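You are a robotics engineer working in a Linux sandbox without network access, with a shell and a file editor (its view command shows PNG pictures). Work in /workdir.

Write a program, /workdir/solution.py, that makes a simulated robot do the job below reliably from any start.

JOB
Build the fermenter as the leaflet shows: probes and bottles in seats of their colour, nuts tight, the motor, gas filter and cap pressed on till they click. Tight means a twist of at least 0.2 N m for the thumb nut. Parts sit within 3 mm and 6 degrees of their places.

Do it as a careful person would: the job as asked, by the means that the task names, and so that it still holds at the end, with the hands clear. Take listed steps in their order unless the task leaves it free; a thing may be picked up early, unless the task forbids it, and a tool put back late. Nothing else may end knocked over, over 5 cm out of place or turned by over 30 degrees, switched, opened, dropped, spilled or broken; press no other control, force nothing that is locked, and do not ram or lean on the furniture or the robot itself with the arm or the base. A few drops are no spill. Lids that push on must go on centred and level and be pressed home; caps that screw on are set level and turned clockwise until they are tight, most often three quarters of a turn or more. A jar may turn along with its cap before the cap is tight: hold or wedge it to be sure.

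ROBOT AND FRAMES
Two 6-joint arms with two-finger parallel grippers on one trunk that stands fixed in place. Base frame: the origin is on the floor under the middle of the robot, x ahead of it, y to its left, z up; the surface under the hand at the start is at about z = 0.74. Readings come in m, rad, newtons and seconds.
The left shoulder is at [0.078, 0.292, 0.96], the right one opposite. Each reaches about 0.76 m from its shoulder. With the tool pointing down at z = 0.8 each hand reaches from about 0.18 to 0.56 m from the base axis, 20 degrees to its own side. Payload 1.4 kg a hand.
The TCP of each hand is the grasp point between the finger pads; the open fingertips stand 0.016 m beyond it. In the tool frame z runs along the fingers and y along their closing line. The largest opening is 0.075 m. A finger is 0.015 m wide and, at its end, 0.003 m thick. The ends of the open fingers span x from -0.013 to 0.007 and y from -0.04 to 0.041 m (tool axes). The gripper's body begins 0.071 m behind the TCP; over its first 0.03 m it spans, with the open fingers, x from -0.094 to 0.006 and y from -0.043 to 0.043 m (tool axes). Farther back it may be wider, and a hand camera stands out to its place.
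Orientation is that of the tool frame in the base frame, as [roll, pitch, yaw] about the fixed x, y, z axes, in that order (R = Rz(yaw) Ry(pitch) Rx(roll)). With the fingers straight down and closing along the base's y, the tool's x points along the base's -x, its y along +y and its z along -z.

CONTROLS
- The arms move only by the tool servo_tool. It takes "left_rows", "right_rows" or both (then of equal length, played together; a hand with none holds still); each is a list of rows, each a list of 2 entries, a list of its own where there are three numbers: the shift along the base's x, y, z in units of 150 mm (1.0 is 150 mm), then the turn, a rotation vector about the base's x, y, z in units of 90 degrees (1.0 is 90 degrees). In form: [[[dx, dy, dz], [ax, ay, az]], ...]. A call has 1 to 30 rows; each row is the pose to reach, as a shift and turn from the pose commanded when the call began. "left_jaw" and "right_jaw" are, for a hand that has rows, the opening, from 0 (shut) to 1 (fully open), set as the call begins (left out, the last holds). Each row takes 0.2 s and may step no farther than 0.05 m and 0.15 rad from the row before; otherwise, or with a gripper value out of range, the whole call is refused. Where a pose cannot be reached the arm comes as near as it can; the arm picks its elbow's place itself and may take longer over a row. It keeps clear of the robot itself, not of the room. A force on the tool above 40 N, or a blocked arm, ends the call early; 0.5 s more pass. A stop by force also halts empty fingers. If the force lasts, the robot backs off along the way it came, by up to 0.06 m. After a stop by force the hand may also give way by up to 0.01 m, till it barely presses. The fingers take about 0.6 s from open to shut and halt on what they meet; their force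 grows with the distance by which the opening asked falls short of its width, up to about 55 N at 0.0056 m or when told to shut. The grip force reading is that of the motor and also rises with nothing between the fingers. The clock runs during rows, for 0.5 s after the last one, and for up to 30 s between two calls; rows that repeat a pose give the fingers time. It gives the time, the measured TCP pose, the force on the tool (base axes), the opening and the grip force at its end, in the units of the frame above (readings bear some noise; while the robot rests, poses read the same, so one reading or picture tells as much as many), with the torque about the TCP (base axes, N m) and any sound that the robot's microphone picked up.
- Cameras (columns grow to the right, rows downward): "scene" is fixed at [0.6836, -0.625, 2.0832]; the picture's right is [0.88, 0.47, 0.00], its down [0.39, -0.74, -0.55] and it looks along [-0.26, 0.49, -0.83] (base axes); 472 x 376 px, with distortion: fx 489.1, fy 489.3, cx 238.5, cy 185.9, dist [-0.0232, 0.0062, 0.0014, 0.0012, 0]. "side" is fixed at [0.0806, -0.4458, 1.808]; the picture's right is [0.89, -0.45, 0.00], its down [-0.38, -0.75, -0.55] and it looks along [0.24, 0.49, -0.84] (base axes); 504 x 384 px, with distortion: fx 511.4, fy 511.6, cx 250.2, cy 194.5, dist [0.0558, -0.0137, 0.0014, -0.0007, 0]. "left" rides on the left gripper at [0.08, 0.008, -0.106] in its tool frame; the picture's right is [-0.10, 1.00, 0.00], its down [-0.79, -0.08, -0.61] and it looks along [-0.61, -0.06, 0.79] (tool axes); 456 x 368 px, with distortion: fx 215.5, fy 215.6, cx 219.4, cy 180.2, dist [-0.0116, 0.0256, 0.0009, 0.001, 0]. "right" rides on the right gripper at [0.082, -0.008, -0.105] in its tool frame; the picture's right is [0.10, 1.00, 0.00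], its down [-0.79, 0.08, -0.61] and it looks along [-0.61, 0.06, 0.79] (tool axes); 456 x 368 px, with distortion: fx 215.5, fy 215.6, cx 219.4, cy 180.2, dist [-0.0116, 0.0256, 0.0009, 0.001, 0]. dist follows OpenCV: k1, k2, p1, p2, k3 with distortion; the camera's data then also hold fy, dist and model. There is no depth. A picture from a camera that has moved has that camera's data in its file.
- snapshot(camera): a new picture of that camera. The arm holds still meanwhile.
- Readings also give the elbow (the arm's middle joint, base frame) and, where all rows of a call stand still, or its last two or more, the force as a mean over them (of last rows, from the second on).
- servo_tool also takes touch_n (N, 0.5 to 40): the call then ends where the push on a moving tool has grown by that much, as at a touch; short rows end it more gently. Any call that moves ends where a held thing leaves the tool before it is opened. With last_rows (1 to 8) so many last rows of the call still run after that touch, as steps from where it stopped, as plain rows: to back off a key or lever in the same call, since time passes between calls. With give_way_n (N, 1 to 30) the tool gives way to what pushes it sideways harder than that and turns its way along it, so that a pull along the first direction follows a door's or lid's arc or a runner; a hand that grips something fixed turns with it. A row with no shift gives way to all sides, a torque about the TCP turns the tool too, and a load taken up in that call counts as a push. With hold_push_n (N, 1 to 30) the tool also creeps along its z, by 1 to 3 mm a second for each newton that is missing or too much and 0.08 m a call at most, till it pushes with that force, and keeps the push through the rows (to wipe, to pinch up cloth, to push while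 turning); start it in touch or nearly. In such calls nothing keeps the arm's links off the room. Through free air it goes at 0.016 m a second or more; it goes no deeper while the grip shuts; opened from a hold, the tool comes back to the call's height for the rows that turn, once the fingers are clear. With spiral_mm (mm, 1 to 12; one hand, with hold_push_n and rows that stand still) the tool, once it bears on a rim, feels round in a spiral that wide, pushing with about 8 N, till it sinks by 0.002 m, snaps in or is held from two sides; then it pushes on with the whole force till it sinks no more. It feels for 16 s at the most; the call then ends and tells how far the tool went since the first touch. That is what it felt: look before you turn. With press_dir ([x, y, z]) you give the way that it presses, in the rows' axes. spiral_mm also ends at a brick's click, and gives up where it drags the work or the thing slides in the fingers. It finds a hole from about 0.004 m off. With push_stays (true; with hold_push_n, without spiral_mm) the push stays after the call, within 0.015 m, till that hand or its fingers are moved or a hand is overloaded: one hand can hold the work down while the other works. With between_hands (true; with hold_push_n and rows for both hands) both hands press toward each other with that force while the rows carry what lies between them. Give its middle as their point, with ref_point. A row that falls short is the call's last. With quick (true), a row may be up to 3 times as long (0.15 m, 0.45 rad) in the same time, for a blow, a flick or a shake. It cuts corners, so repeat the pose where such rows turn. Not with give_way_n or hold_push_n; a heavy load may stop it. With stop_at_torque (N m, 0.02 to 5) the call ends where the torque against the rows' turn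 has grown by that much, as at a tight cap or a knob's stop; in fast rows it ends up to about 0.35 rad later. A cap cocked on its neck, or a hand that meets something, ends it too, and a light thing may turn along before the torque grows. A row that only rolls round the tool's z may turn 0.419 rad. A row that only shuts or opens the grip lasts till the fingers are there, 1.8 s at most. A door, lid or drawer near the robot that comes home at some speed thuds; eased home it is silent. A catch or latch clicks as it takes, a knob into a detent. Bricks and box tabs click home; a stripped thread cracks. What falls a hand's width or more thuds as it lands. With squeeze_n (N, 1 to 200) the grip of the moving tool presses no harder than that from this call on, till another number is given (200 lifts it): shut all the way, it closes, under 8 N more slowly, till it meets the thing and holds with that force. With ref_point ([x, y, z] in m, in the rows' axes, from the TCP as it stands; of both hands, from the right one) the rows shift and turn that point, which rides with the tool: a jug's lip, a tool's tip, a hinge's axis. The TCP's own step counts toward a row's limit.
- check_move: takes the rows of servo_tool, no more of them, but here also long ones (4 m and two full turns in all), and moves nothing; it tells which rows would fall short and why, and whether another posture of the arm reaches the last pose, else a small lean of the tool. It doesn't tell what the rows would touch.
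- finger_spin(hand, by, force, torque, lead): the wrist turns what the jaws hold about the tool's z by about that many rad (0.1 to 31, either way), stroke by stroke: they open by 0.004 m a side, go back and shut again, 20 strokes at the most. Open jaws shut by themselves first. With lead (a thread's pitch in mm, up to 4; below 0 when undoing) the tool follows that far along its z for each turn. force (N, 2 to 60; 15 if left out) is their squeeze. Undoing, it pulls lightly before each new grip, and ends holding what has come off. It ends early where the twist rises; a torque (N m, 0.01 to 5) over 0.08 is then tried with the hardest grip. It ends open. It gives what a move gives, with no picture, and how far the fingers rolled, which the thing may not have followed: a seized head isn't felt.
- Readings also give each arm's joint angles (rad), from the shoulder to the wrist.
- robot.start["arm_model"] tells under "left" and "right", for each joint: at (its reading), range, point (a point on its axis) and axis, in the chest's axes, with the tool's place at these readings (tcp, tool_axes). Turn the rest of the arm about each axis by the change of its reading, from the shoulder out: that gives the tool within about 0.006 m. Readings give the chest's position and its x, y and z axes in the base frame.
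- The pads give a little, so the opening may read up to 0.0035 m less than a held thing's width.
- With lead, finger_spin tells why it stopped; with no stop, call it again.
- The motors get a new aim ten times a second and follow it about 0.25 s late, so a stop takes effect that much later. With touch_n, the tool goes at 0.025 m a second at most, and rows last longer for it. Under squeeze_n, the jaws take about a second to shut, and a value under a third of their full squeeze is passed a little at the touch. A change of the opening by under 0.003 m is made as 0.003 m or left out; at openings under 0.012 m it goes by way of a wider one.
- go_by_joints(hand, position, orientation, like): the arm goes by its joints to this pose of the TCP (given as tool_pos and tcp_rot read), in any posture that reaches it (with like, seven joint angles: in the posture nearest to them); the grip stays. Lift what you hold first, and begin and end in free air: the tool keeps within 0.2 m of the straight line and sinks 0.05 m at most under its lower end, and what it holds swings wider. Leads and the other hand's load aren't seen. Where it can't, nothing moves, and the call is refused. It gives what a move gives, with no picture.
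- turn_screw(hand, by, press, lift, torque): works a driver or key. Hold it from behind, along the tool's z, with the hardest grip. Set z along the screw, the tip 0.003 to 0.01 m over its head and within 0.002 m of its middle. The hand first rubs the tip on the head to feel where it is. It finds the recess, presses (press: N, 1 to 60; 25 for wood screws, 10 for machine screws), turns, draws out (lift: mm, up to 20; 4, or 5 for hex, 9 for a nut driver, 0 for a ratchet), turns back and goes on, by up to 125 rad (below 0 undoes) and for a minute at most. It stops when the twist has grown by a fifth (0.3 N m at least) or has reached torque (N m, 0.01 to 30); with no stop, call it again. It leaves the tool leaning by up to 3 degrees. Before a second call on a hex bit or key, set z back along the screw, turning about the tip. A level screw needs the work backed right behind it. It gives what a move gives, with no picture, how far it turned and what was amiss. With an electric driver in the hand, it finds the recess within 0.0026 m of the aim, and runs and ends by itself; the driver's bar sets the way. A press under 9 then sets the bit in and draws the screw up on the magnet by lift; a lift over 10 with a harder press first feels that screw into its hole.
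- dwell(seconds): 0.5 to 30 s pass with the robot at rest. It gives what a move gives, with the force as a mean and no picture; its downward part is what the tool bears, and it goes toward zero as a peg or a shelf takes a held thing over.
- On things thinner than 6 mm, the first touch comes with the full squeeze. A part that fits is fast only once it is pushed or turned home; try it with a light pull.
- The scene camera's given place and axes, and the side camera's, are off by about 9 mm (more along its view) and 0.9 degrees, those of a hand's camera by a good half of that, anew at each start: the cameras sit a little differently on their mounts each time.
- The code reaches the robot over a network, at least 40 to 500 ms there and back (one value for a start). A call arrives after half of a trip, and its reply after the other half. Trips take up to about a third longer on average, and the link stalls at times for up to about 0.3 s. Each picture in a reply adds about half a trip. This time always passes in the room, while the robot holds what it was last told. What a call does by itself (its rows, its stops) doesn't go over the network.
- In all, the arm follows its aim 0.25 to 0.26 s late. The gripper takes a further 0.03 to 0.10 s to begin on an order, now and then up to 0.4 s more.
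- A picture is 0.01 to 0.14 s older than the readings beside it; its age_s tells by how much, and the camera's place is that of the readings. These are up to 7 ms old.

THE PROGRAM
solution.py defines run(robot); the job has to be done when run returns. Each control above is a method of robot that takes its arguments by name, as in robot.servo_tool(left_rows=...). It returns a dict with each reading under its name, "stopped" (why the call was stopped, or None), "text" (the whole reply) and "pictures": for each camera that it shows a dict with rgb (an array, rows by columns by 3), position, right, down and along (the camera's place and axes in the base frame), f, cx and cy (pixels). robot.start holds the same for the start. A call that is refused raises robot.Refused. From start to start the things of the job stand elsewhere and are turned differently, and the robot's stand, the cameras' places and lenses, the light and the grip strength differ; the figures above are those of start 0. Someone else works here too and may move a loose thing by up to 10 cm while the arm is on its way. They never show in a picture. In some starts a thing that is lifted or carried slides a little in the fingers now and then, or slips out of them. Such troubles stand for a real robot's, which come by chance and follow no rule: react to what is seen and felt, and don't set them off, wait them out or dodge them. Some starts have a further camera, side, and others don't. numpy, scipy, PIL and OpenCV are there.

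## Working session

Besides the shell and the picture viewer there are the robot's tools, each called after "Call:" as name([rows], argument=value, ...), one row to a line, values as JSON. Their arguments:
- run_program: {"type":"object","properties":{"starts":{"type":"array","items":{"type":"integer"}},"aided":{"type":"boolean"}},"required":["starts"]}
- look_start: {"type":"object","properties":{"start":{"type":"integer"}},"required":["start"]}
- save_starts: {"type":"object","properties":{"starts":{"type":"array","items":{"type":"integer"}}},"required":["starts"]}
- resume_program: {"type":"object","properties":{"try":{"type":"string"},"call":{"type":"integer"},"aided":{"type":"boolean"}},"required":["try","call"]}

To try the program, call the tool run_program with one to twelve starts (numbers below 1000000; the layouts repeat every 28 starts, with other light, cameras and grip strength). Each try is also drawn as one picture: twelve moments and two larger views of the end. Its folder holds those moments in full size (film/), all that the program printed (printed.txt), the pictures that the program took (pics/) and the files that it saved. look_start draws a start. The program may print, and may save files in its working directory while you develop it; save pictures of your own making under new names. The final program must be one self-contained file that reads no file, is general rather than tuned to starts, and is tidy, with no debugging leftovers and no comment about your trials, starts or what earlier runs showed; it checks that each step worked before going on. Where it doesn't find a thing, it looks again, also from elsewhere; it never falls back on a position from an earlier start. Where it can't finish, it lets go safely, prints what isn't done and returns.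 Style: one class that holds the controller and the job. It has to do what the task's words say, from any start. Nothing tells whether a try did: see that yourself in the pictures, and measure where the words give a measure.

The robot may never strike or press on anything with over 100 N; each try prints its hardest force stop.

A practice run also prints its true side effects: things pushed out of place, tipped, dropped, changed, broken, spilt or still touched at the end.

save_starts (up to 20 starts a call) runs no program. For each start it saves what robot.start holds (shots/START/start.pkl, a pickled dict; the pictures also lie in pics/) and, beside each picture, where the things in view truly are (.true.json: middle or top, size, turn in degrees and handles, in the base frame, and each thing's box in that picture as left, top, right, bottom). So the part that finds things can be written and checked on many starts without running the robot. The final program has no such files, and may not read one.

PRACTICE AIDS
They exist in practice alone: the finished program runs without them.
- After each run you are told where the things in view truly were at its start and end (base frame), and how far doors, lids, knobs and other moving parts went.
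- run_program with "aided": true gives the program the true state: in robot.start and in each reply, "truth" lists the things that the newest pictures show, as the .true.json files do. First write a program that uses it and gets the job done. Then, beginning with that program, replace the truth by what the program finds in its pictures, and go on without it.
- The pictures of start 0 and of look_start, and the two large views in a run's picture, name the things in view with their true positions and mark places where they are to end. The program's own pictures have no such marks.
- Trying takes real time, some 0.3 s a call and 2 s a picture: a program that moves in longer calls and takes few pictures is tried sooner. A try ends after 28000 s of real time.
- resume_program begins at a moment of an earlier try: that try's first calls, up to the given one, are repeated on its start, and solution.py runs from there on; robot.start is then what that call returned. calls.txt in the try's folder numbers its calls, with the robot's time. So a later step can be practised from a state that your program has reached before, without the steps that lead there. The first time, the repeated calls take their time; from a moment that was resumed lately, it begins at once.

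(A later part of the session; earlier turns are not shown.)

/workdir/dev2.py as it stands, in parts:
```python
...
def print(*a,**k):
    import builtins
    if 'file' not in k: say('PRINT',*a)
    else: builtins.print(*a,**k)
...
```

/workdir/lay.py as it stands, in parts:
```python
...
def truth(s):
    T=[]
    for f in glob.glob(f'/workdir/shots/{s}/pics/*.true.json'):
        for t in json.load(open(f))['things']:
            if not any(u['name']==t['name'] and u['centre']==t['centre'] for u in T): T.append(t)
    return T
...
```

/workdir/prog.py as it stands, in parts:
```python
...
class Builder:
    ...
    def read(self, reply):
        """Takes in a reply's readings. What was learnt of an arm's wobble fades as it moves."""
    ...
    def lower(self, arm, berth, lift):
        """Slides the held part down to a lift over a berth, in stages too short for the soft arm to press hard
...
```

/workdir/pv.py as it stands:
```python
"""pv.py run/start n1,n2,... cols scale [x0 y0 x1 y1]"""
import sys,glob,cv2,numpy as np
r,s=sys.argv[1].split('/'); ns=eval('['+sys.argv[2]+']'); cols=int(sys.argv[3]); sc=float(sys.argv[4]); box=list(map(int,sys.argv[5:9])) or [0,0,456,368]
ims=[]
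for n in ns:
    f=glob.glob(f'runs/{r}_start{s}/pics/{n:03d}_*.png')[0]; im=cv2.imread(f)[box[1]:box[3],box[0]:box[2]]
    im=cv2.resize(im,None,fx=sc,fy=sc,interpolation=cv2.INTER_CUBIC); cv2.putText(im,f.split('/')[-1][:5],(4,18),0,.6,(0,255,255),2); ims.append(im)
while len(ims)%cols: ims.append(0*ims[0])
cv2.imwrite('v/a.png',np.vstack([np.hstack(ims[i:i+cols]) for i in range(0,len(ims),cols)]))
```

```bash
cd /workdir && python - <<'E'
import glob,re,os
for d in sorted(glob.glob('runs/*_start*')):
    n=int(d.split('start')[1])
    if n%28==2:
        p=open(d+'/printed.txt').read() if os.path.exists(d+'/printed.txt') else ''
        print(d,len(glob.glob(d+'/state*.pkl')),len(p), 'fish' in p.lower(), p[-100:].replace('\n','|') if len(p)<2000 else '')
E
grep -il "fish" runs/*/printed.txt | tr '\n' ' '; cat dev.py dev2.py | head -150
```

```text
runs/020_start2 0 0 False 
runs/021_start2 3 0 False 
runs/022_start2 20 0 False 
runs/030_start142 5 0 False 
runs/034_start1010 0 53 False head: it is not where it was|The fermenter is built.|
runs/040_start1038 0 24 False The fermenter is built.|
runs/044_start1066 0 498 False green tube, black tube, blue probe, motor, condenser, cap, filter, acid bottle, alkali bottle, vial|


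# ================= development wrapper
import pickle, time, traceback, sys, os
np.set_printoptions(precision=1, suppress=True, linewidth=200)
cv2.setNumThreads(1)
TRUE={'vessel':'culture vessel','cage':'baffle cage','ring':'sealing ring','head':'fermenter head','nut':'thumb nut','stirrer':'stirrer','green tube':'green gas tube','black tube':'black sampling tube','blue probe':'blue acidity probe','yellow probe':'yellow temperature probe','motor':'stirrer motor','condenser':'red condenser','filter':'gas filter','acid bottle':'acid bottle','alkali bottle':'alkali bottle','vial':'inoculum vial'}
D=Record(calls=0,pics=0,t=0,fits=[],log=None,last=None,reply=None,depth=0)
def say(*a):
    print(f'[{D.calls} p{D.pics} {D.t:.0f}s c{time.process_time():.0f}]'+' '*D.depth,*a,file=D.log,flush=True)
class Spy:
    def __init__(s,r): s.r=r; s.start=r.start; s.Refused=r.Refused
    def __getattr__(s,n):
        def f(**k):
            D.calls+=1
            try: o=getattr(s.r,n)(**k)
            except s.Refused as e: say('REFUSED',n,e); raise
            D.t=o.get('time_s',D.t)
            if D.t>TMAX: say('TIME OUT'); raise SystemExit
            if n=='snapshot': D.pics+=1; D.last=o
            else:
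                D.reply=o
                odd=[(x,o[x]) for x in o if not x.startswith(('left_','right_','chest','left joints allow','right joints allow')) and x not in('text','time_s','pictures','truth','stops so far') and o[x] is not None]
                if odd: say('REPLY',str(odd)[:300])
                pickle.dump((D.calls,n,k,{x:v for x,v in o.items() if x not in('pictures','text')}),D.cf); D.cf.flush()
            return o
        return f
def patch(name):
    def deco(g):
        old=getattr(Builder,name,None)
        if old: setattr(Builder,name,lambda s,*a,**k:g(old,s,*a,**k))
    return deco
@patch('observe')
def _(old,s,arm,view,thing,*a,**k):
    f0=frame_of(thing); c0=view.camera; sp=s.spread_in_view(arm,thing,f0)[1]
    fit=old(s,arm,view,thing,*a,**k); D.fits.append(dict(name=thing.name,i=s.things.index(thing),f0=f0,c0=c0,spread=sp,play=thing.play,fit=fit)); return fit
@patch('look')
def _(old,s,arm,*a,**k):
    D.fits=[]
    try: return old(s,arm,*a,**k)
    finally:
        p=dict(D.last['pictures'][arm.name]); p['rgb']=cv2.imencode('.png',np.asarray(p['rgb'],np.uint8))[1]
        pickle.dump(dict(n=D.pics,call=D.calls,arm=arm.name,pic=p,camera=frame_of(arm.camera),tool=frame_of(arm.tool),opening=arm.opening,joints=arm.joints,held=arm.held and s.things.index(arm.held),things=[(t.name,frame_of(t),t.known) for t in s.things],fits=D.fits,truth=D.last.get('truth')),D.lf); D.lf.flush()
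        say('look',arm.name[0],' '.join(f"{f['name'][:6]}:{f['fit'].support:.2f}/{f['fit'].evidence:.0f}/{getattr(f['fit'],'shift',0):.1f}" for f in D.fits if f['fit'].evidence))
@patch('weigh')
def _(old,s,thing,*a):
    r=old(s,thing,*a); r.w=r.score; D.w.append(r); return r
@patch('locate')
def _(old,s,thing,*a,**k):
    D.w=[]; r=old(s,thing,*a,**k); c=apply(frame_of(thing),(0,0,thing.shape.height/2))
    e=[c-np.array(t['centre']) for t in D.truth if t['name']==TRUE.get(thing.name)]
    say('locate',thing.name,r,*[f'{x.score:.2f}({x.w:.2f})@{x.frame[0,3]*1e3:.0f},{x.frame[1,3]*1e3:.0f},t{np.arccos(x.frame[2,2].clip(-1,1))/DEG:.0f}' for x in sorted(D.w,key=lambda x:-x.score)[:3]],'err',min(e,key=length)*1e3 if e and r else ''); return r
def dump(s,name):
    d=dict(s.__dict__); d.pop('robot'); d['views']=[]; pickle.dump((d,D.calls,D.pics),open(name,'wb'))
#DEV2
def run(robot):
    D.log=open('log.txt','w'); D.lf=open('looks.pkl','wb'); D.cf=open('calls.pkl','wb')
    st=int(os.getcwd().split('start')[-1].split('_')[0]); D.start=st; sys.path.append('/workdir'); from lay import truth; D.truth=truth(st%28)
    D.B=np.array([t for t in D.truth if 'yellow' in t['name']][0]['centre'])+(-.10025,.24835,-.09)
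    try:
        if robot.start.get('time_s',1)>0.5:
            s=Builder.__new__(Builder); d,D.calls,D.pics=pickle.load(open(open('/workdir/resume.txt').read().strip(),'rb')); s.__dict__.update(d); s.robot=Spy(robot)
            for t,p in zip(s.parts,LEAFLET): t.part=p
            for t in s.things: t.shape=SHAPES[t.name]
            resumed(s)
        else:
            s=Builder(Spy(robot)); s.build()
    except SystemExit: pass
    except Exception: say('EXC',traceback.format_exc())
    import resource; say('END mem',resource.getrusage(0).ru_maxrss//1000)
def tr(s,thing):
    T=[t for t in (D.last.get('truth') or []) if t['name']==TRUE.get(thing.name)]
    if not T: return ''
    c=apply(frame_of(thing),(0,0,thing.shape.height/2)); t=min(T,key=lambda t:length(c-t['centre']))
    return f"TRUE {(np.array(t['handles'][0] if thing.name=='head' and 0 else t['centre'])-D.B)*1e3} z {np.array(t['foot_top_z'])*1e3-740} tilt {t['tilt']} yaw {t['yaw']} est {apply(inverse(frame_of(s.base)),c)*1e3}"
def att(T): z=T[:3,2]; return f'{T[:3,3]*1e3} tilt {np.arccos(-z[2])/DEG:.0f} hd {np.arctan2(-T[0,1],T[1,1])/DEG:.0f}'
def six(T): return f'{T[:3,3]*1e3}{rotation_vector(T)*1e3}'
def arm_state(a): return f'op {a.opening*1e3:.1f} F {np.array(D.reply[a.name+"_ft_force"])} M {a.moment}'
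@patch('prepare')
def _(old,s,*a):
    r=old(s,*a)
    for a in s.arms: say(a.name,'off',a.offsets*1e3,'stand',(apply(a.stand.local,a.chain.points[0])-a.chain.points[0])*1e3,rotation_vector(a.stand.local)*1e3,'flange',six(a.flange.local),'drag',a.drag.ravel())
    say('base',six(frame_of(s.base)),'rack',s.rack.local[:3,3]*1e3,'leaflet',six(s.leaflet.local)); return r
@patch('assemble')
def _(old,s):
    dump(s,'stateA.pkl'); say('==== ASSEMBLE')
    if STOP==0: raise SystemExit
    if before(s): return
    old(s); say('==== ALL DONE'); after(s)
@patch('persist')
def _(old,s,thing,action,*a):
    if action.__name__!='fit': return old(s,thing,action,*a)
    if thing.done: return
    i=s.parts.index(thing); dump(s,f'state{i}.pkl'); say('==== STEP',i,thing.name)
    if i>=STOP: raise SystemExit
    D.t0=D.t
    try: return old(s,thing,action,*a)
    except (RuntimeError,TimeoutError) as e:
        say('PRINT GAVE UP',thing.name)
        if i<4: raise SystemExit
        D.t0=1e9; s.retire()
@patch('carry')
def _(old,s,thing,m,*a):
    say('plan',thing.name,m.arm.name,f'cost {m.cost:.1f}','held' if m.arm.held else att(frame_of(thing)@m.hold),m.opening,'home' if m.berth.home else frame_of(m.berth)[:3,3]*1e3); return old(s,thing,m,*a)
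@patch('turn')
def _(old,s,arm,tools,opening=None,**k):
    r=old(s,arm,tools,opening,**k)
    if not opening: say(' turned',opening,apply(frame_of(arm.tool)-tools[-1],PINCH)*1e3,f'q6 {arm.joints[5]:.3f}',(arm.aim-arm.joints)*1e3,arm_state(arm),D.reply[arm.name+'_finger_force'])
    return r
@patch('screw')
def _(old,s,nut,*a):
    say('screw',s.parts.index(nut),a); r=old(s,nut,*a); say('SCREWED',r,s.place_in(s.home_berth(nut),nut)*1e3,tr(s,nut),'| head',tr(s,s.parts[3])); return r
@patch('recover')
def _(old,s,thing,*a):
    r=old(s,thing,*a); say('RECOVERED',thing.known,tr(s,thing)); return r
def print(*a,**k):
    import builtins
    if 'file' not in k: say('PRINT',*a)
    else: builtins.print(*a,**k)
@patch('slide')
def _(old,s,arm,goal,*a,**k):
    r=old(s,arm,goal,*a,**k); say(' slide err',(frame_of(arm.tool)-goal)[:3,3]*1e3,arm_state(arm)); return r
@patch('cross')
def _(old,s,arm,goal,*a,**k):
    r=old(s,arm,goal,*a,**k); say(' cross',arm.name[0],att(goal),'err',(frame_of(arm.tool)-goal)[:3,3]*1e3); return r
@patch('steer')
def _(old,s,arm,miss,*a,**k):
    m=miss(frame_of(arm.tool)); c=D.calls; r=old(s,arm,miss,*a,**k); say(' steer',m*1e3,'->',miss(frame_of(arm.tool))*1e3,D.calls-c); return r
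@patch('set_jaws')
def _(old,s,arm,*a,**k):
    r=old(s,arm,*a,**k); say(' jaws',a[:1],arm_state(arm),D.reply[arm.name+'_finger_force']); return r
@patch('bring')
def _(old,s,arm,berth,*a): D.berth=berth; return old(s,arm,berth,*a)
def inb(s,t): P=inverse(frame_of(D.berth))@frame_of(t); return f'in berth {P[:3,3]*1e3} axis {P[:2,2]*1e3}'
@patch('dip')
def _(old,s,arm,*a):
    q=arm.joints; r=old(s,arm,*a); say(' dip',*((inb(s,arm.held),'gates',np.array([e for _,e in D.berth.gates])*1e3) if arm.held else ()),f'want {a[1]*1e3:.1f}','dq',(arm.joints-q)*1e3,arm_state(arm)); return r
@patch('press')
def _(old,s,arm,*a):
    r=old(s,arm,*a); say(' press',a,s.clicked,inb(s,arm.held) if arm.held else '',arm_state(arm)); return r
@patch('check_hold')
def _(old,s,arm,*a):
    t=arm.held; l=t.local; r=old(s,arm,*a); say(' hold moved',six(pose(-PINCH)@t.local@inverse(l)@pose(PINCH)),tr(s,t)); return r
@patch('let_go')
def _(old,s,arm,*a):
    t=arm.held; r=old(s,arm,*a); say(' LET GO',t.name,t.seen,inb(s,t),tr(s,t)); return r
def resumed(s): s.assemble()
@patch('plan_fishing')
def _(old,s,nut):
    f=old(s,nut); say('FISH',f and (f.probe.name,f.move.arm.name,round(f.move.cost),round(f.cost),(frame_of(f.end)-frame_of(nut))[:2,3]*1e3)); return f
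```

```bash
cd /workdir && ls runs/044_start1066/pics/*.png | sed 's/.*\///' | tr '\n' ' '; grep -l FISH runs/*/log.txt | tr '\n' ' '; grep -h FISH runs/*/log.txt; python - <<'E'
from lay import truth
import numpy as np
for l in range(28):
    T=truth(l); y=[t for t in T if 'yellow' in t['name']][0]['centre']
    print(l,np.round(y[:2],3),[tuple(np.round(t['centre'][:2],3)) for t in T if t['name']=='thumb nut' and t['centre'][0]>y[0]-0.02])
E
```

```text
000_left.png 000_right.png 000_scene.png 000_side.png 006_left.png 009_left.png 012_left.png 015_left.png 020_right.png 022_right.png 026_right.png 028_right.png 031_right.png 034_right.png 038_right.png 042_left.png 045_left.png 049_left.png 053_left.png 056_left.png 059_left.png 062_left.png 065_left.png 072_left.png 074_left.png 081_left.png 087_left.png 096_left.png 099_left.png 107_left.png 110_left.png 115_left.png 121_left.png 128_left.png 133_left.png 136_left.png 144_left.png 148_left.png 156_left.png 162_left.png 165_left.png 170_left.png 182_left.png 190_left.png 194_left.png 196_left.png 207_left.png 209_left.png 213_left.png 223_left.png 227_right.png 232_right.png 235_right.png 239_right.png 250_right.png 264_right.png 270_left.png 310_left.png 313_left.png 320_left.png 322_left.png 326_left.png 335_left.png 339_left.png 363_left.png 369_right.png 376_right.png 378_right.png 382_right.png 389_right.png 413_left.png 416_right.png 445_right.png 478_left.png 481_right.png 507_right.png 535_right.png 538_right.png 543_right.png 555_right.png 576_left.png 580_right.png 598_right.png 602_right.png 608_right.png 610_right.png 612_right.png 618_right.png 639_right.png 640_right.png 641_right.png 642_right.png 643_right.png 644_right.png 645_right.png runs/022_start2/log.txt runs/024_start63/log.txt runs/024_start78/log.txt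 runs/026_start84/log.txt [290 p67 731s c64] FISH ('yellow probe', 'right', 3, 10, array([ -20.8, -118.2]))
[321 p67 719s c106] FISH ('black tube', 'right', 7, 25, array([ 47. , -17.1]))
[385 p81 866s c140] FISH ('black tube', 'right', 8, 23, array([  85. , -147.2]))
[268 p63 682s c101] FISH ('yellow probe', 'right', 1, 12, array([ 25. , -43.3]))
[329 p75 831s c137] FISH ('yellow probe', 'right', 1, 12, array([50.,  0.]))
[221 p66 485s c122] FISH None
0 [ 0.481 -0.048] []
1 [ 0.481 -0.098] [(np.float64(0.588), np.float64(-0.3))]
2 [ 0.531 -0.198] [(np.float64(0.605), np.float64(-0.327))]
3 [ 0.481 -0.198] []
4 [ 0.481 -0.148] []
5 [ 0.431 -0.198] [(np.float64(0.508), np.float64(-0.26))]
6 [ 0.431 -0.198] []
7 [ 0.531 -0.048] [(np.float64(0.576), np.float64(-0.116))]
8 [ 0.431 -0.148] []
9 [ 0.481 -0.148] []
10 [ 0.481 -0.198] []
11 [ 0.531 -0.248] [(np.float64(0.577), np.float64(0.084))]
12 [ 0.481 -0.048] []
13 [ 0.481 -0.148] []
14 [ 0.431 -0.148] []
15 [ 0.431 -0.248] []
16 [ 0.531 -0.098] [(np.float64(0.643), np.float64(-0.089))]
17 [ 0.531 -0.148] []
18 [ 0.431 -0.048] []
19 [ 0.431 -0.248] [(np.float64(0.452), np.float64(-0.548))]
20 [ 0.481 -0.148] [(np.float64(0.594), np.float64(-0.12))]
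21 [ 0.531 -0.198] []
22 [ 0.481 -0.148] []
23 [ 0.481 -0.198] [(np.float64(0.612), np.float64(-0.169))]
24 [ 0.531 -0.198] [(np.float64(0.648), np.float64(-0.262))]
25 [ 0.481 -0.198] []
26 [ 0.481 -0.098] []
27 [ 0.431 -0.098] []
```

```bash
cd /workdir && python pv.py 044/1066 369,376,378,382,389,413,416,445,478 3 1.1; for r in 034_start1010 040_start1038; do wc -l runs/$r/calls.txt; tail -1 runs/$r/calls.txt; done; grep -n "FISH\|STEP\|plan \|PRINT" runs/022_start2/log.txt | head -40;  grep -n "FISH\|STEP\|plan \|PRINT" runs/030_start142/log.txt | head -40
```

```text
916 runs/034_start1010/calls.txt
916 2084.3 s servo_tool
929 runs/040_start1038/calls.txt
929 1921.2 s servo_tool
81:[53 p23 177s c39] ==== STEP 0 vessel
82:[53 p23 177s c39] plan vessel left cost 0.8 [486.2 299.9 840.9] tilt 20 hd 0 0.024 home
98:[68 p26 216s c40] PRINT vessel: stopped in row 3 (left hand): the held thing left the tool; the commanded pose is now the measured one
109:[76 p29 231s c42] ==== STEP 1 cage
110:[76 p29 231s c42] plan cage left cost 1.0 [614.7 343.7 836.4] tilt 25 hd 0 0.0235 home
136:[101 p35 276s c44] ==== STEP 2 ring
137:[101 p35 276s c44] plan ring left cost 3.1 [322.9 334.  760.5] tilt 10 hd 0 0.029 home
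161:[122 p40 315s c47] ==== STEP 3 head
162:[122 p40 315s c47] plan head left cost 0.1 [416.7 551.7 773.4] tilt 10 hd -27 0.0422 home
189:[147 p46 362s c50] ==== STEP 4 nut
190:[147 p46 362s c50] plan nut right cost 3.7 [ 357.4 -331.4  760.2] tilt 30 hd 0 0.045 home
241:[213 p54 532s c53] ==== STEP 5 nut
242:[213 p54 532s c53] plan nut left cost 1.1 [276.   -6.  761.8] tilt 5 hd -60 0.045 home
245:[216 p55 539s c54] PRINT nut: it is not where it was
264:[230 p60 581s c60] plan nut left cost 1.4 [262.7 -54.4 761.8] tilt 5 hd -105 0.045 home
309:[290 p67 731s c63] ==== STEP 6 nut
310:[290 p67 731s c64] FISH ('yellow probe', 'right', 3, 10, array([ -20.8, -118.2]))
363:[346 p79 852s c71] plan nut right cost 4.3 [ 581.5 -430.9  761.2] tilt 15 hd -15 0.045 home
514:[507 p98 1222s c79] ==== STEP 7 stirrer
515:[507 p98 1222s c80] plan stirrer right cost 3.1 [ 606.5 -179.2  870.6] tilt 35 hd -15 0.054000000000000006 home
544:[547 p105 1290s c81] ==== STEP 8 yellow probe
545:[547 p105 1290s c81] plan yellow probe right cost 4.5 [ 530.6 -190.7  887.7] tilt 20 hd 15 0.03560000000000001 home
569:[570 p110 1331s c82] ==== STEP 9 green tube
570:[570 p110 1331s c82] plan green tube right cost 9.9 [ 529.3 -235.1  887.3] tilt 40 hd -0 0.03560000000000001 home
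594:[599 p115 1382s c83] ==== STEP 10 black tube
595:[599 p115 1382s c83] plan black tube right cost 11.8 [ 529.8 -372.9  880.7] tilt 49 hd 30 0.03560000000000001 home
619:[626 p120 1436s c85] ==== STEP 11 blue probe
620:[626 p120 1436s c85] plan blue probe right cost 12.4 [ 529.3 -279.1  888.5] tilt 50 hd -15 0.03560000000000001 home
670:[708 p127 1573s c87] ==== STEP 12 motor
671:[708 p127 1573s c88] plan motor right cost 1.6 [588.3 -31.2 783.3] tilt 30 hd 15 0.0575 home
698:[738 p132 1626s c90] ==== STEP 13 condenser
699:[738 p132 1626s c90] plan condenser right cost 9.6 [ 529.5 -325.6  939.9] tilt 40 hd -0 0.018300000000000004 home
726:[763 p138 1671s c93] ==== STEP 14 cap
727:[763 p138 1671s c93] plan cap right cost 9.6 [ 279.7 -391.3  757.9] tilt 35 hd -75 0.0417 home
752:[789 p143 1722s c95] ==== STEP 15 filter
753:[789 p143 1722s c96] plan filter right cost 12.7 [ 419.4 -331.6  765.1] tilt 0 hd 90 0.044000000000000004 [238.9   3.7 740. ]
771:[805 p147 1757s c98] plan filter left cost 5.9 [237.5   6.7 765.7] tilt 16 hd -71 0.044000000000000004 home
798:[832 p152 1819s c101] ==== STEP 16 acid bottle
799:[832 p152 1819s c101] plan acid bottle left cost 5.1 [ 291.5 -292.4  815.9] tilt 45 hd -75 0.045 home
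823:[855 p157 1869s c105] ==== STEP 17 alkali bottle
79:[56 p23 173s c42] ==== STEP 0 vessel
80:[56 p23 173s c42] plan vessel left cost 0.8 [486.1 297.2 841. ] tilt 20 hd 0 0.024 home
111:[86 p29 235s c45] ==== STEP 1 cage
112:[86 p29 235s c46] plan cage left cost 1.1 [592.1 426.8 832.2] tilt 25 hd 30 0.0235 home
160:[132 p37 323s c51] ==== STEP 2 ring
161:[132 p37 323s c51] plan ring left cost 3.1 [322.6 330.4 760.4] tilt 10 hd 0 0.029 home
189:[163 p42 378s c56] ==== STEP 3 head
```

View /workdir/v/a.png

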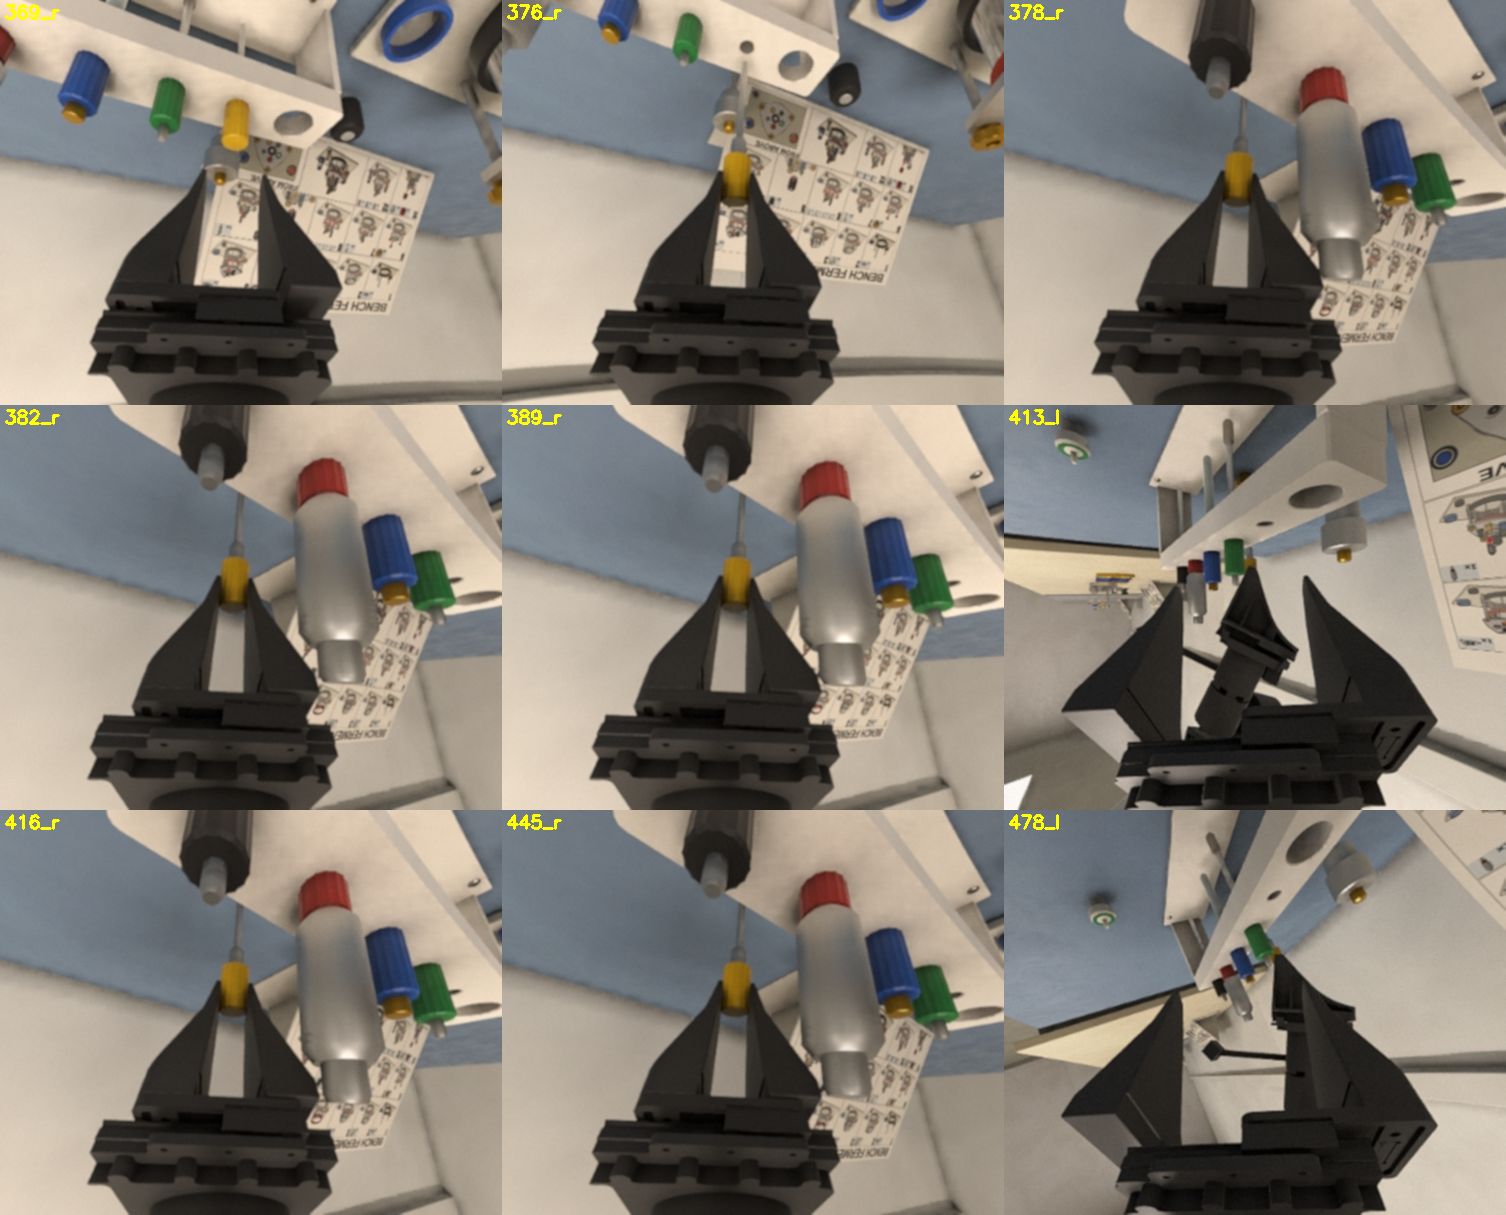

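```bash
cd /workdir && cat runs/044_start1070/printed.txt; python - <<'E'
from lay import truth
import numpy as np
for t in truth(6): print(t['name'],np.round(t['centre'],3))
E
ls runs/044_start1070/pics/*.png | sed 's/.*\///' | tail -50| tr '\n' ' '
```

```text
nut: stopped in row 5 (right hand): the held thing left the tool; the commanded pose is now the measured one
cap: it can't be put there as it is held
acid bottle: stopped in row 9 (right hand): the held thing left the tool; the commanded pose is now the measured one
acid bottle: it does not show in the fingers as it should
vial: it is not where it was
vial: no arm can bring it to its place
vial: no arm can bring it to its place
vial: no arm can bring it to its place
vial: no arm can bring it to its place
vial: no arm can bring it to its place
vial: no arm can bring it to its place
vial: no arm can bring it to its place
Stopped: gave up on the vial
Not done: vial
culture vessel [0.438 0.307 0.792]
baffle cage [0.439 0.462 0.784]
sealing ring [0.22  0.291 0.748]
fermenter head [0.236 0.481 0.755]
stirrer [ 0.266 -0.501  0.812]
blue acidity probe [ 0.431 -0.288  0.83 ]
yellow temperature probe [ 0.431 -0.198  0.83 ]
black sampling tube [ 0.431 -0.378  0.823]
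green gas tube [ 0.431 -0.243  0.827]
red condenser [ 0.431 -0.333  0.886]
acid bottle [ 0.276 -0.406  0.778]
alkali bottle [ 0.33  -0.517  0.778]
inoculum vial [ 0.342 -0.238  0.772]
thumb nut [ 0.217 -0.259  0.749]
thumb nut [ 0.266 -0.14   0.749]
thumb nut [ 0.34  -0.189  0.749]
807_right.png 813_left.png 820_left.png 823_left.png 826_left.png 837_left.png 841_right.png 847_right.png 852_right.png 854_right.png 856_right.png 858_right.png 862_left.png 865_left.png 872_left.png 877_left.png 883_left.png 884_left.png 887_left.png 894_left.png 896_left.png 900_left.png 902_left.png 905_left.png 914_left.png 918_right.png 924_right.png 928_right.png 931_right.png 946_right.png 949_right.png 952_right.png 954_right.png 956_right.png 958_right.png 960_right.png 963_right.png 965_right.png 967_right.png 971_right.png 975_right.png 978_right.png 981_right.png 983_right.png 985_right.png 987_right.png 990_right.png 993_right.png 996_right.png 999_right.png 
```

View /workdir/runs/044_start1070/film.png

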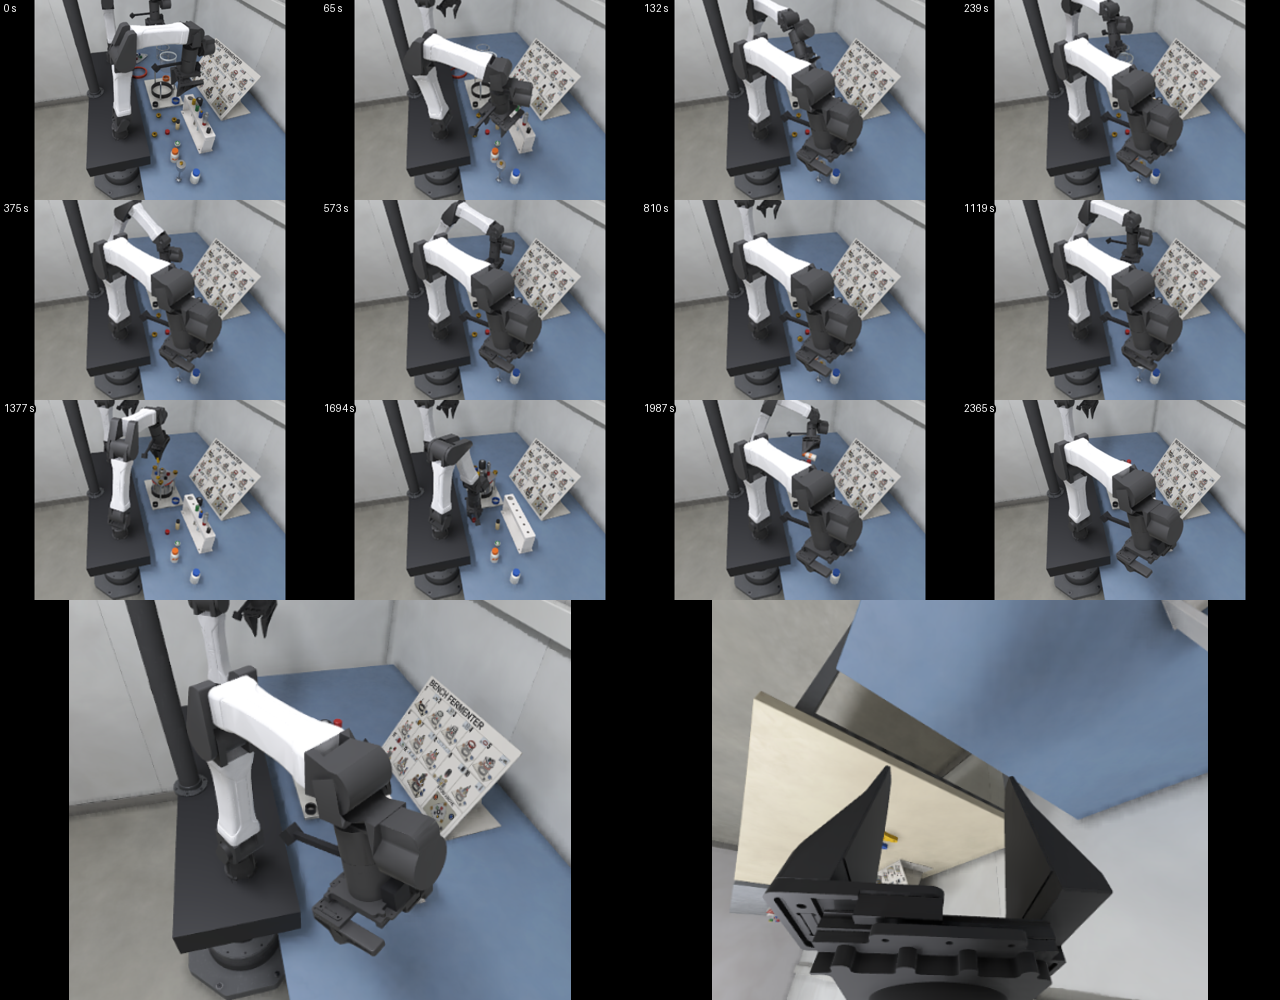

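```bash
cd /workdir && cat see.py | head -30; python see.py 044/1070 0.38 -0.28 0.76 0.11 700 1000 24
```

```text
"""see.py run/start x y z half [from] [to] [max]: crops of all hand pictures that have that point in frame"""
import sys,glob,cv2,json,numpy as np
r,s=sys.argv[1].split('/'); p=np.array(list(map(float,sys.argv[2:5]))); half=float(sys.argv[5])
lo=int(sys.argv[6]) if len(sys.argv)>6 else 0; hi=int(sys.argv[7]) if len(sys.argv)>7 else 9999; mx=int(sys.argv[8]) if len(sys.argv)>8 else 24
ims=[]
for f in sorted(glob.glob(f'runs/{r}_start{s}/pics/*.png'),key=lambda f:int(f.split('/')[-1].split('_')[0])):
    n=int(f.split('/')[-1].split('_')[0])
    if not lo<=n<=hi: continue
    c=json.load(open(f[:-3]+'json')); v=p-c['position']; D=v@c['along']
    if not .05<D<.8: continue
    u=c['cx']+c['f']*(v@c['right'])/D; w=c['cy']+c['f']*(v@c['down'])/D
    if not(10<u<445 and 10<w<350 and (w<240 or abs(u-219)>130)): continue
    sc=80/(half*c['f']/D)
    im=cv2.warpAffine(cv2.imread(f),np.array([[sc,0,80-sc*u],[0,sc,80-sc*w]]),(160,160),flags=cv2.INTER_CUBIC)
    cv2.putText(im,f'{f.split("/")[-1][:5]} {D:.2f}',(2,12),0,.42,(0,255,255),1); ims.append(im)
print(len(ims)); ims=ims[:mx]
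while len(ims)%8: ims.append(0*ims[0])
cv2.imwrite('v/a.png',np.vstack([np.hstack(ims[i:i+8]) for i in range(0,len(ims),8)]))
45
```

View /workdir/v/a.png

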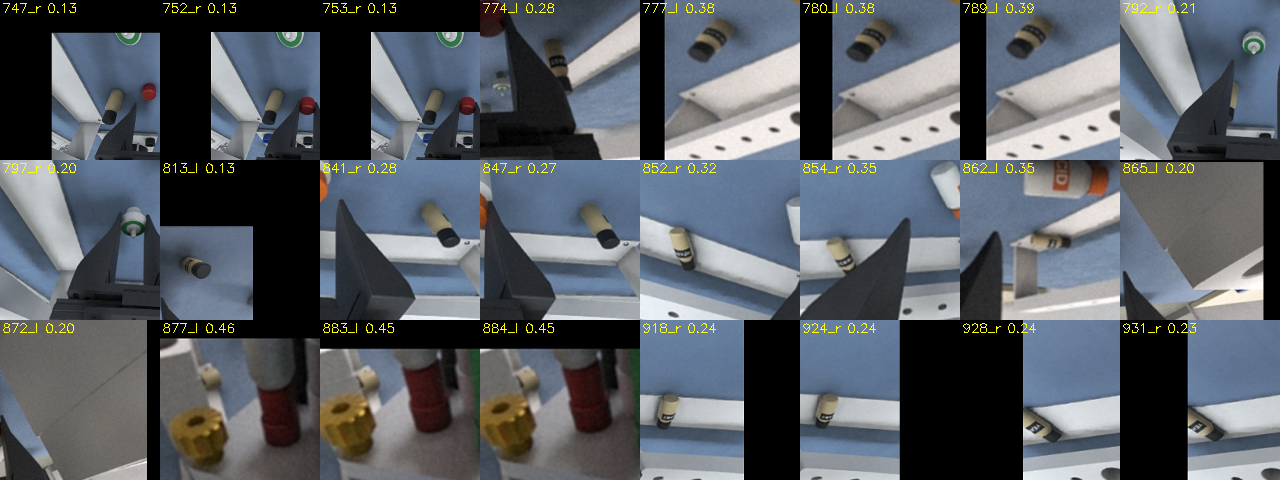

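```bash
cd /workdir && grep -n "def visibility" -A22 src/*.py; grep -n "def make_berth" -A12 src/*.py; grep -n "TRIALS\|CROSS_CHECKED\|SIGHT_LINE" src/*.py; cat ed.py; ls runs/04[23]*/state*.pkl | head -30
```

```text
src/d_vision.py:480:def visibility(cameras, spots, relief):
src/d_vision.py-481-    """How well each spot shows, past the hand and over a relief, from each pose of a hand camera."""
src/d_vision.py-482-    sights = cameras[:, None, :3, 3] - spots
src/d_vision.py-483-    x, y, z = np.moveaxis(-sights @ cameras[:, :3, :3], -1, 0)
src/d_vision.py-484-    shown = (abs(x) < 0.92 * z) & (y < -0.2 * z) & (y > -0.76 * z)
src/d_vision.py-485-    which, spot = np.nonzero(shown)
src/d_vision.py-486-    slopes = sights[which, spot] / sights[which, spot, 2:]
src/d_vision.py-487-    for height in (0.02, 0.04, 0.06, 0.08, 0.095, 0.105, 0.13, 0.17):
src/d_vision.py-488-        points = spots[spot] + height * slopes
src/d_vision.py-489-        shown[which, spot] &= heights_at(relief, points) < points[:, 2]
src/d_vision.py-490-    return shown * np.clip((0.62 - length(sights)) / 0.22, 0, 1)
src/e_parts.py:258:def make_berth(parent, local, gates=(), clear=0.0, home=False):
src/e_parts.py-259-    """A place to put a part, with its gates as (height on the part, lift at which it is met)."""
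src/e_parts.py-260-    gates = [(height, level - height - local[2, 3]) for height, level in gates]
src/e_parts.py-261-    rise = max(clear - local[2, 3], 10 * MM, *(entry for _, entry in gates)) + 13 * MM
src/e_parts.py-262-    allowance = min([7 * MM] + [0.42 * entry for _, entry in gates])
src/e_parts.py-263-    return Record(parent=parent, local=local, gates=gates, rise=rise, allowance=allowance, home=home, spin=0, felt=0)
src/e_parts.py:15:TRIALS = np.array([polar(0.55 * np.sqrt(k), 137.5 * k) for k in (0, 0, 1, 0, *range(11))]) * MM
src/e_parts.py:16:CROSS_CHECKED = 3, 9
src/e_parts.py:22:SIGHT_LINE = np.linspace((70, 0, -88), (18, 0, -8), 9) * MM
src/g_motion.py:117:            cost += np.minimum(crowding(reliefs, scatter(tools, SIGHT_LINE)) / 10, 2.5)
src/i_job.py:230:        exits = (self.enter(arm, rest, part.foot, entry, trial, -1) for trial in range(len(TRIALS)))
src/i_job.py:303:            entries = (self.enter(arm, berth, *gate, trial) for trial in range(len(TRIALS)))
src/i_job.py:319:        aside, contact = TRIALS[trial] * (1 + self.whim % 1.5), entry + way * berth.felt * (trial % 2)
src/i_job.py:339:            if trial in CROSS_CHECKED:
import re,glob
def find(key):
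    r=[p for p in sorted(glob.glob('/workdir/src/*.py')) if key in open(p).read()]
    assert len(r)==1,(key,r); return r[0]
def rep(a,b,n=1):
    p=find(a); s=open(p).read(); assert s.count(a)==n,(a,s.count(a)); open(p,'w').write(s.replace(a,b))
def span(name,ind):
    key=f'\n{ind}def {name}('; p=find(key); s=open(p).read(); a=s.index(key)+1
    m=re.search(r'\n\n+'+(' {0,4}' if ind else '')+r'\S',s[a:]); b=a+m.start()+1 if m else len(s)
    return p,s,a,b
def put(code,after=None):
    """replace (or insert after) functions"""
    code=code.strip('\n'); ind='    ' if code.startswith(' ') else ''
    for part in re.split(r'\n\n+(?='+ind+'def )',code):
        name=re.match(r'\s*def (\w+)',part).group(1)
        try: p,s,a,b=span(name,ind); s=s[:a]+part+'\n'+s[b:]
        except AssertionError: p,s,a,b=span(after,ind); s=s[:b]+('\n' if ind else '\n\n')+part+'\n'+s[b:]
        open(p,'w').write(s); after=name
def cut(name,ind='    '):
    p,s,a,b=span(name,ind); open(p,'w').write(s[:a].rstrip('\n')+'\n'+s[b:])
runs/042_start1025/state0.pkl
runs/042_start1025/state1.pkl
runs/042_start1025/state2.pkl
runs/042_start1025/state3.pkl
runs/042_start1025/state4.pkl
runs/042_start1025/state5.pkl
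runs/042_start1025/state6.pkl
runs/042_start1025/state7.pkl
runs/042_start1025/stateA.pkl
runs/042_start1041/state0.pkl
runs/042_start1041/state1.pkl
runs/042_start1041/state2.pkl
runs/042_start1041/state3.pkl
runs/042_start1041/state4.pkl
runs/042_start1041/state5.pkl
runs/042_start1041/state6.pkl
runs/042_start1041/state7.pkl
runs/042_start1041/stateA.pkl
runs/042_start1048/state0.pkl
runs/042_start1048/state1.pkl
runs/042_start1048/state2.pkl
runs/042_start1048/state3.pkl
runs/042_start1048/state4.pkl
runs/042_start1048/state5.pkl
runs/042_start1048/state6.pkl
runs/042_start1048/state7.pkl
runs/042_start1048/stateA.pkl
runs/042_start1054/state0.pkl
runs/042_start1054/state1.pkl
runs/042_start1054/state2.pkl
```

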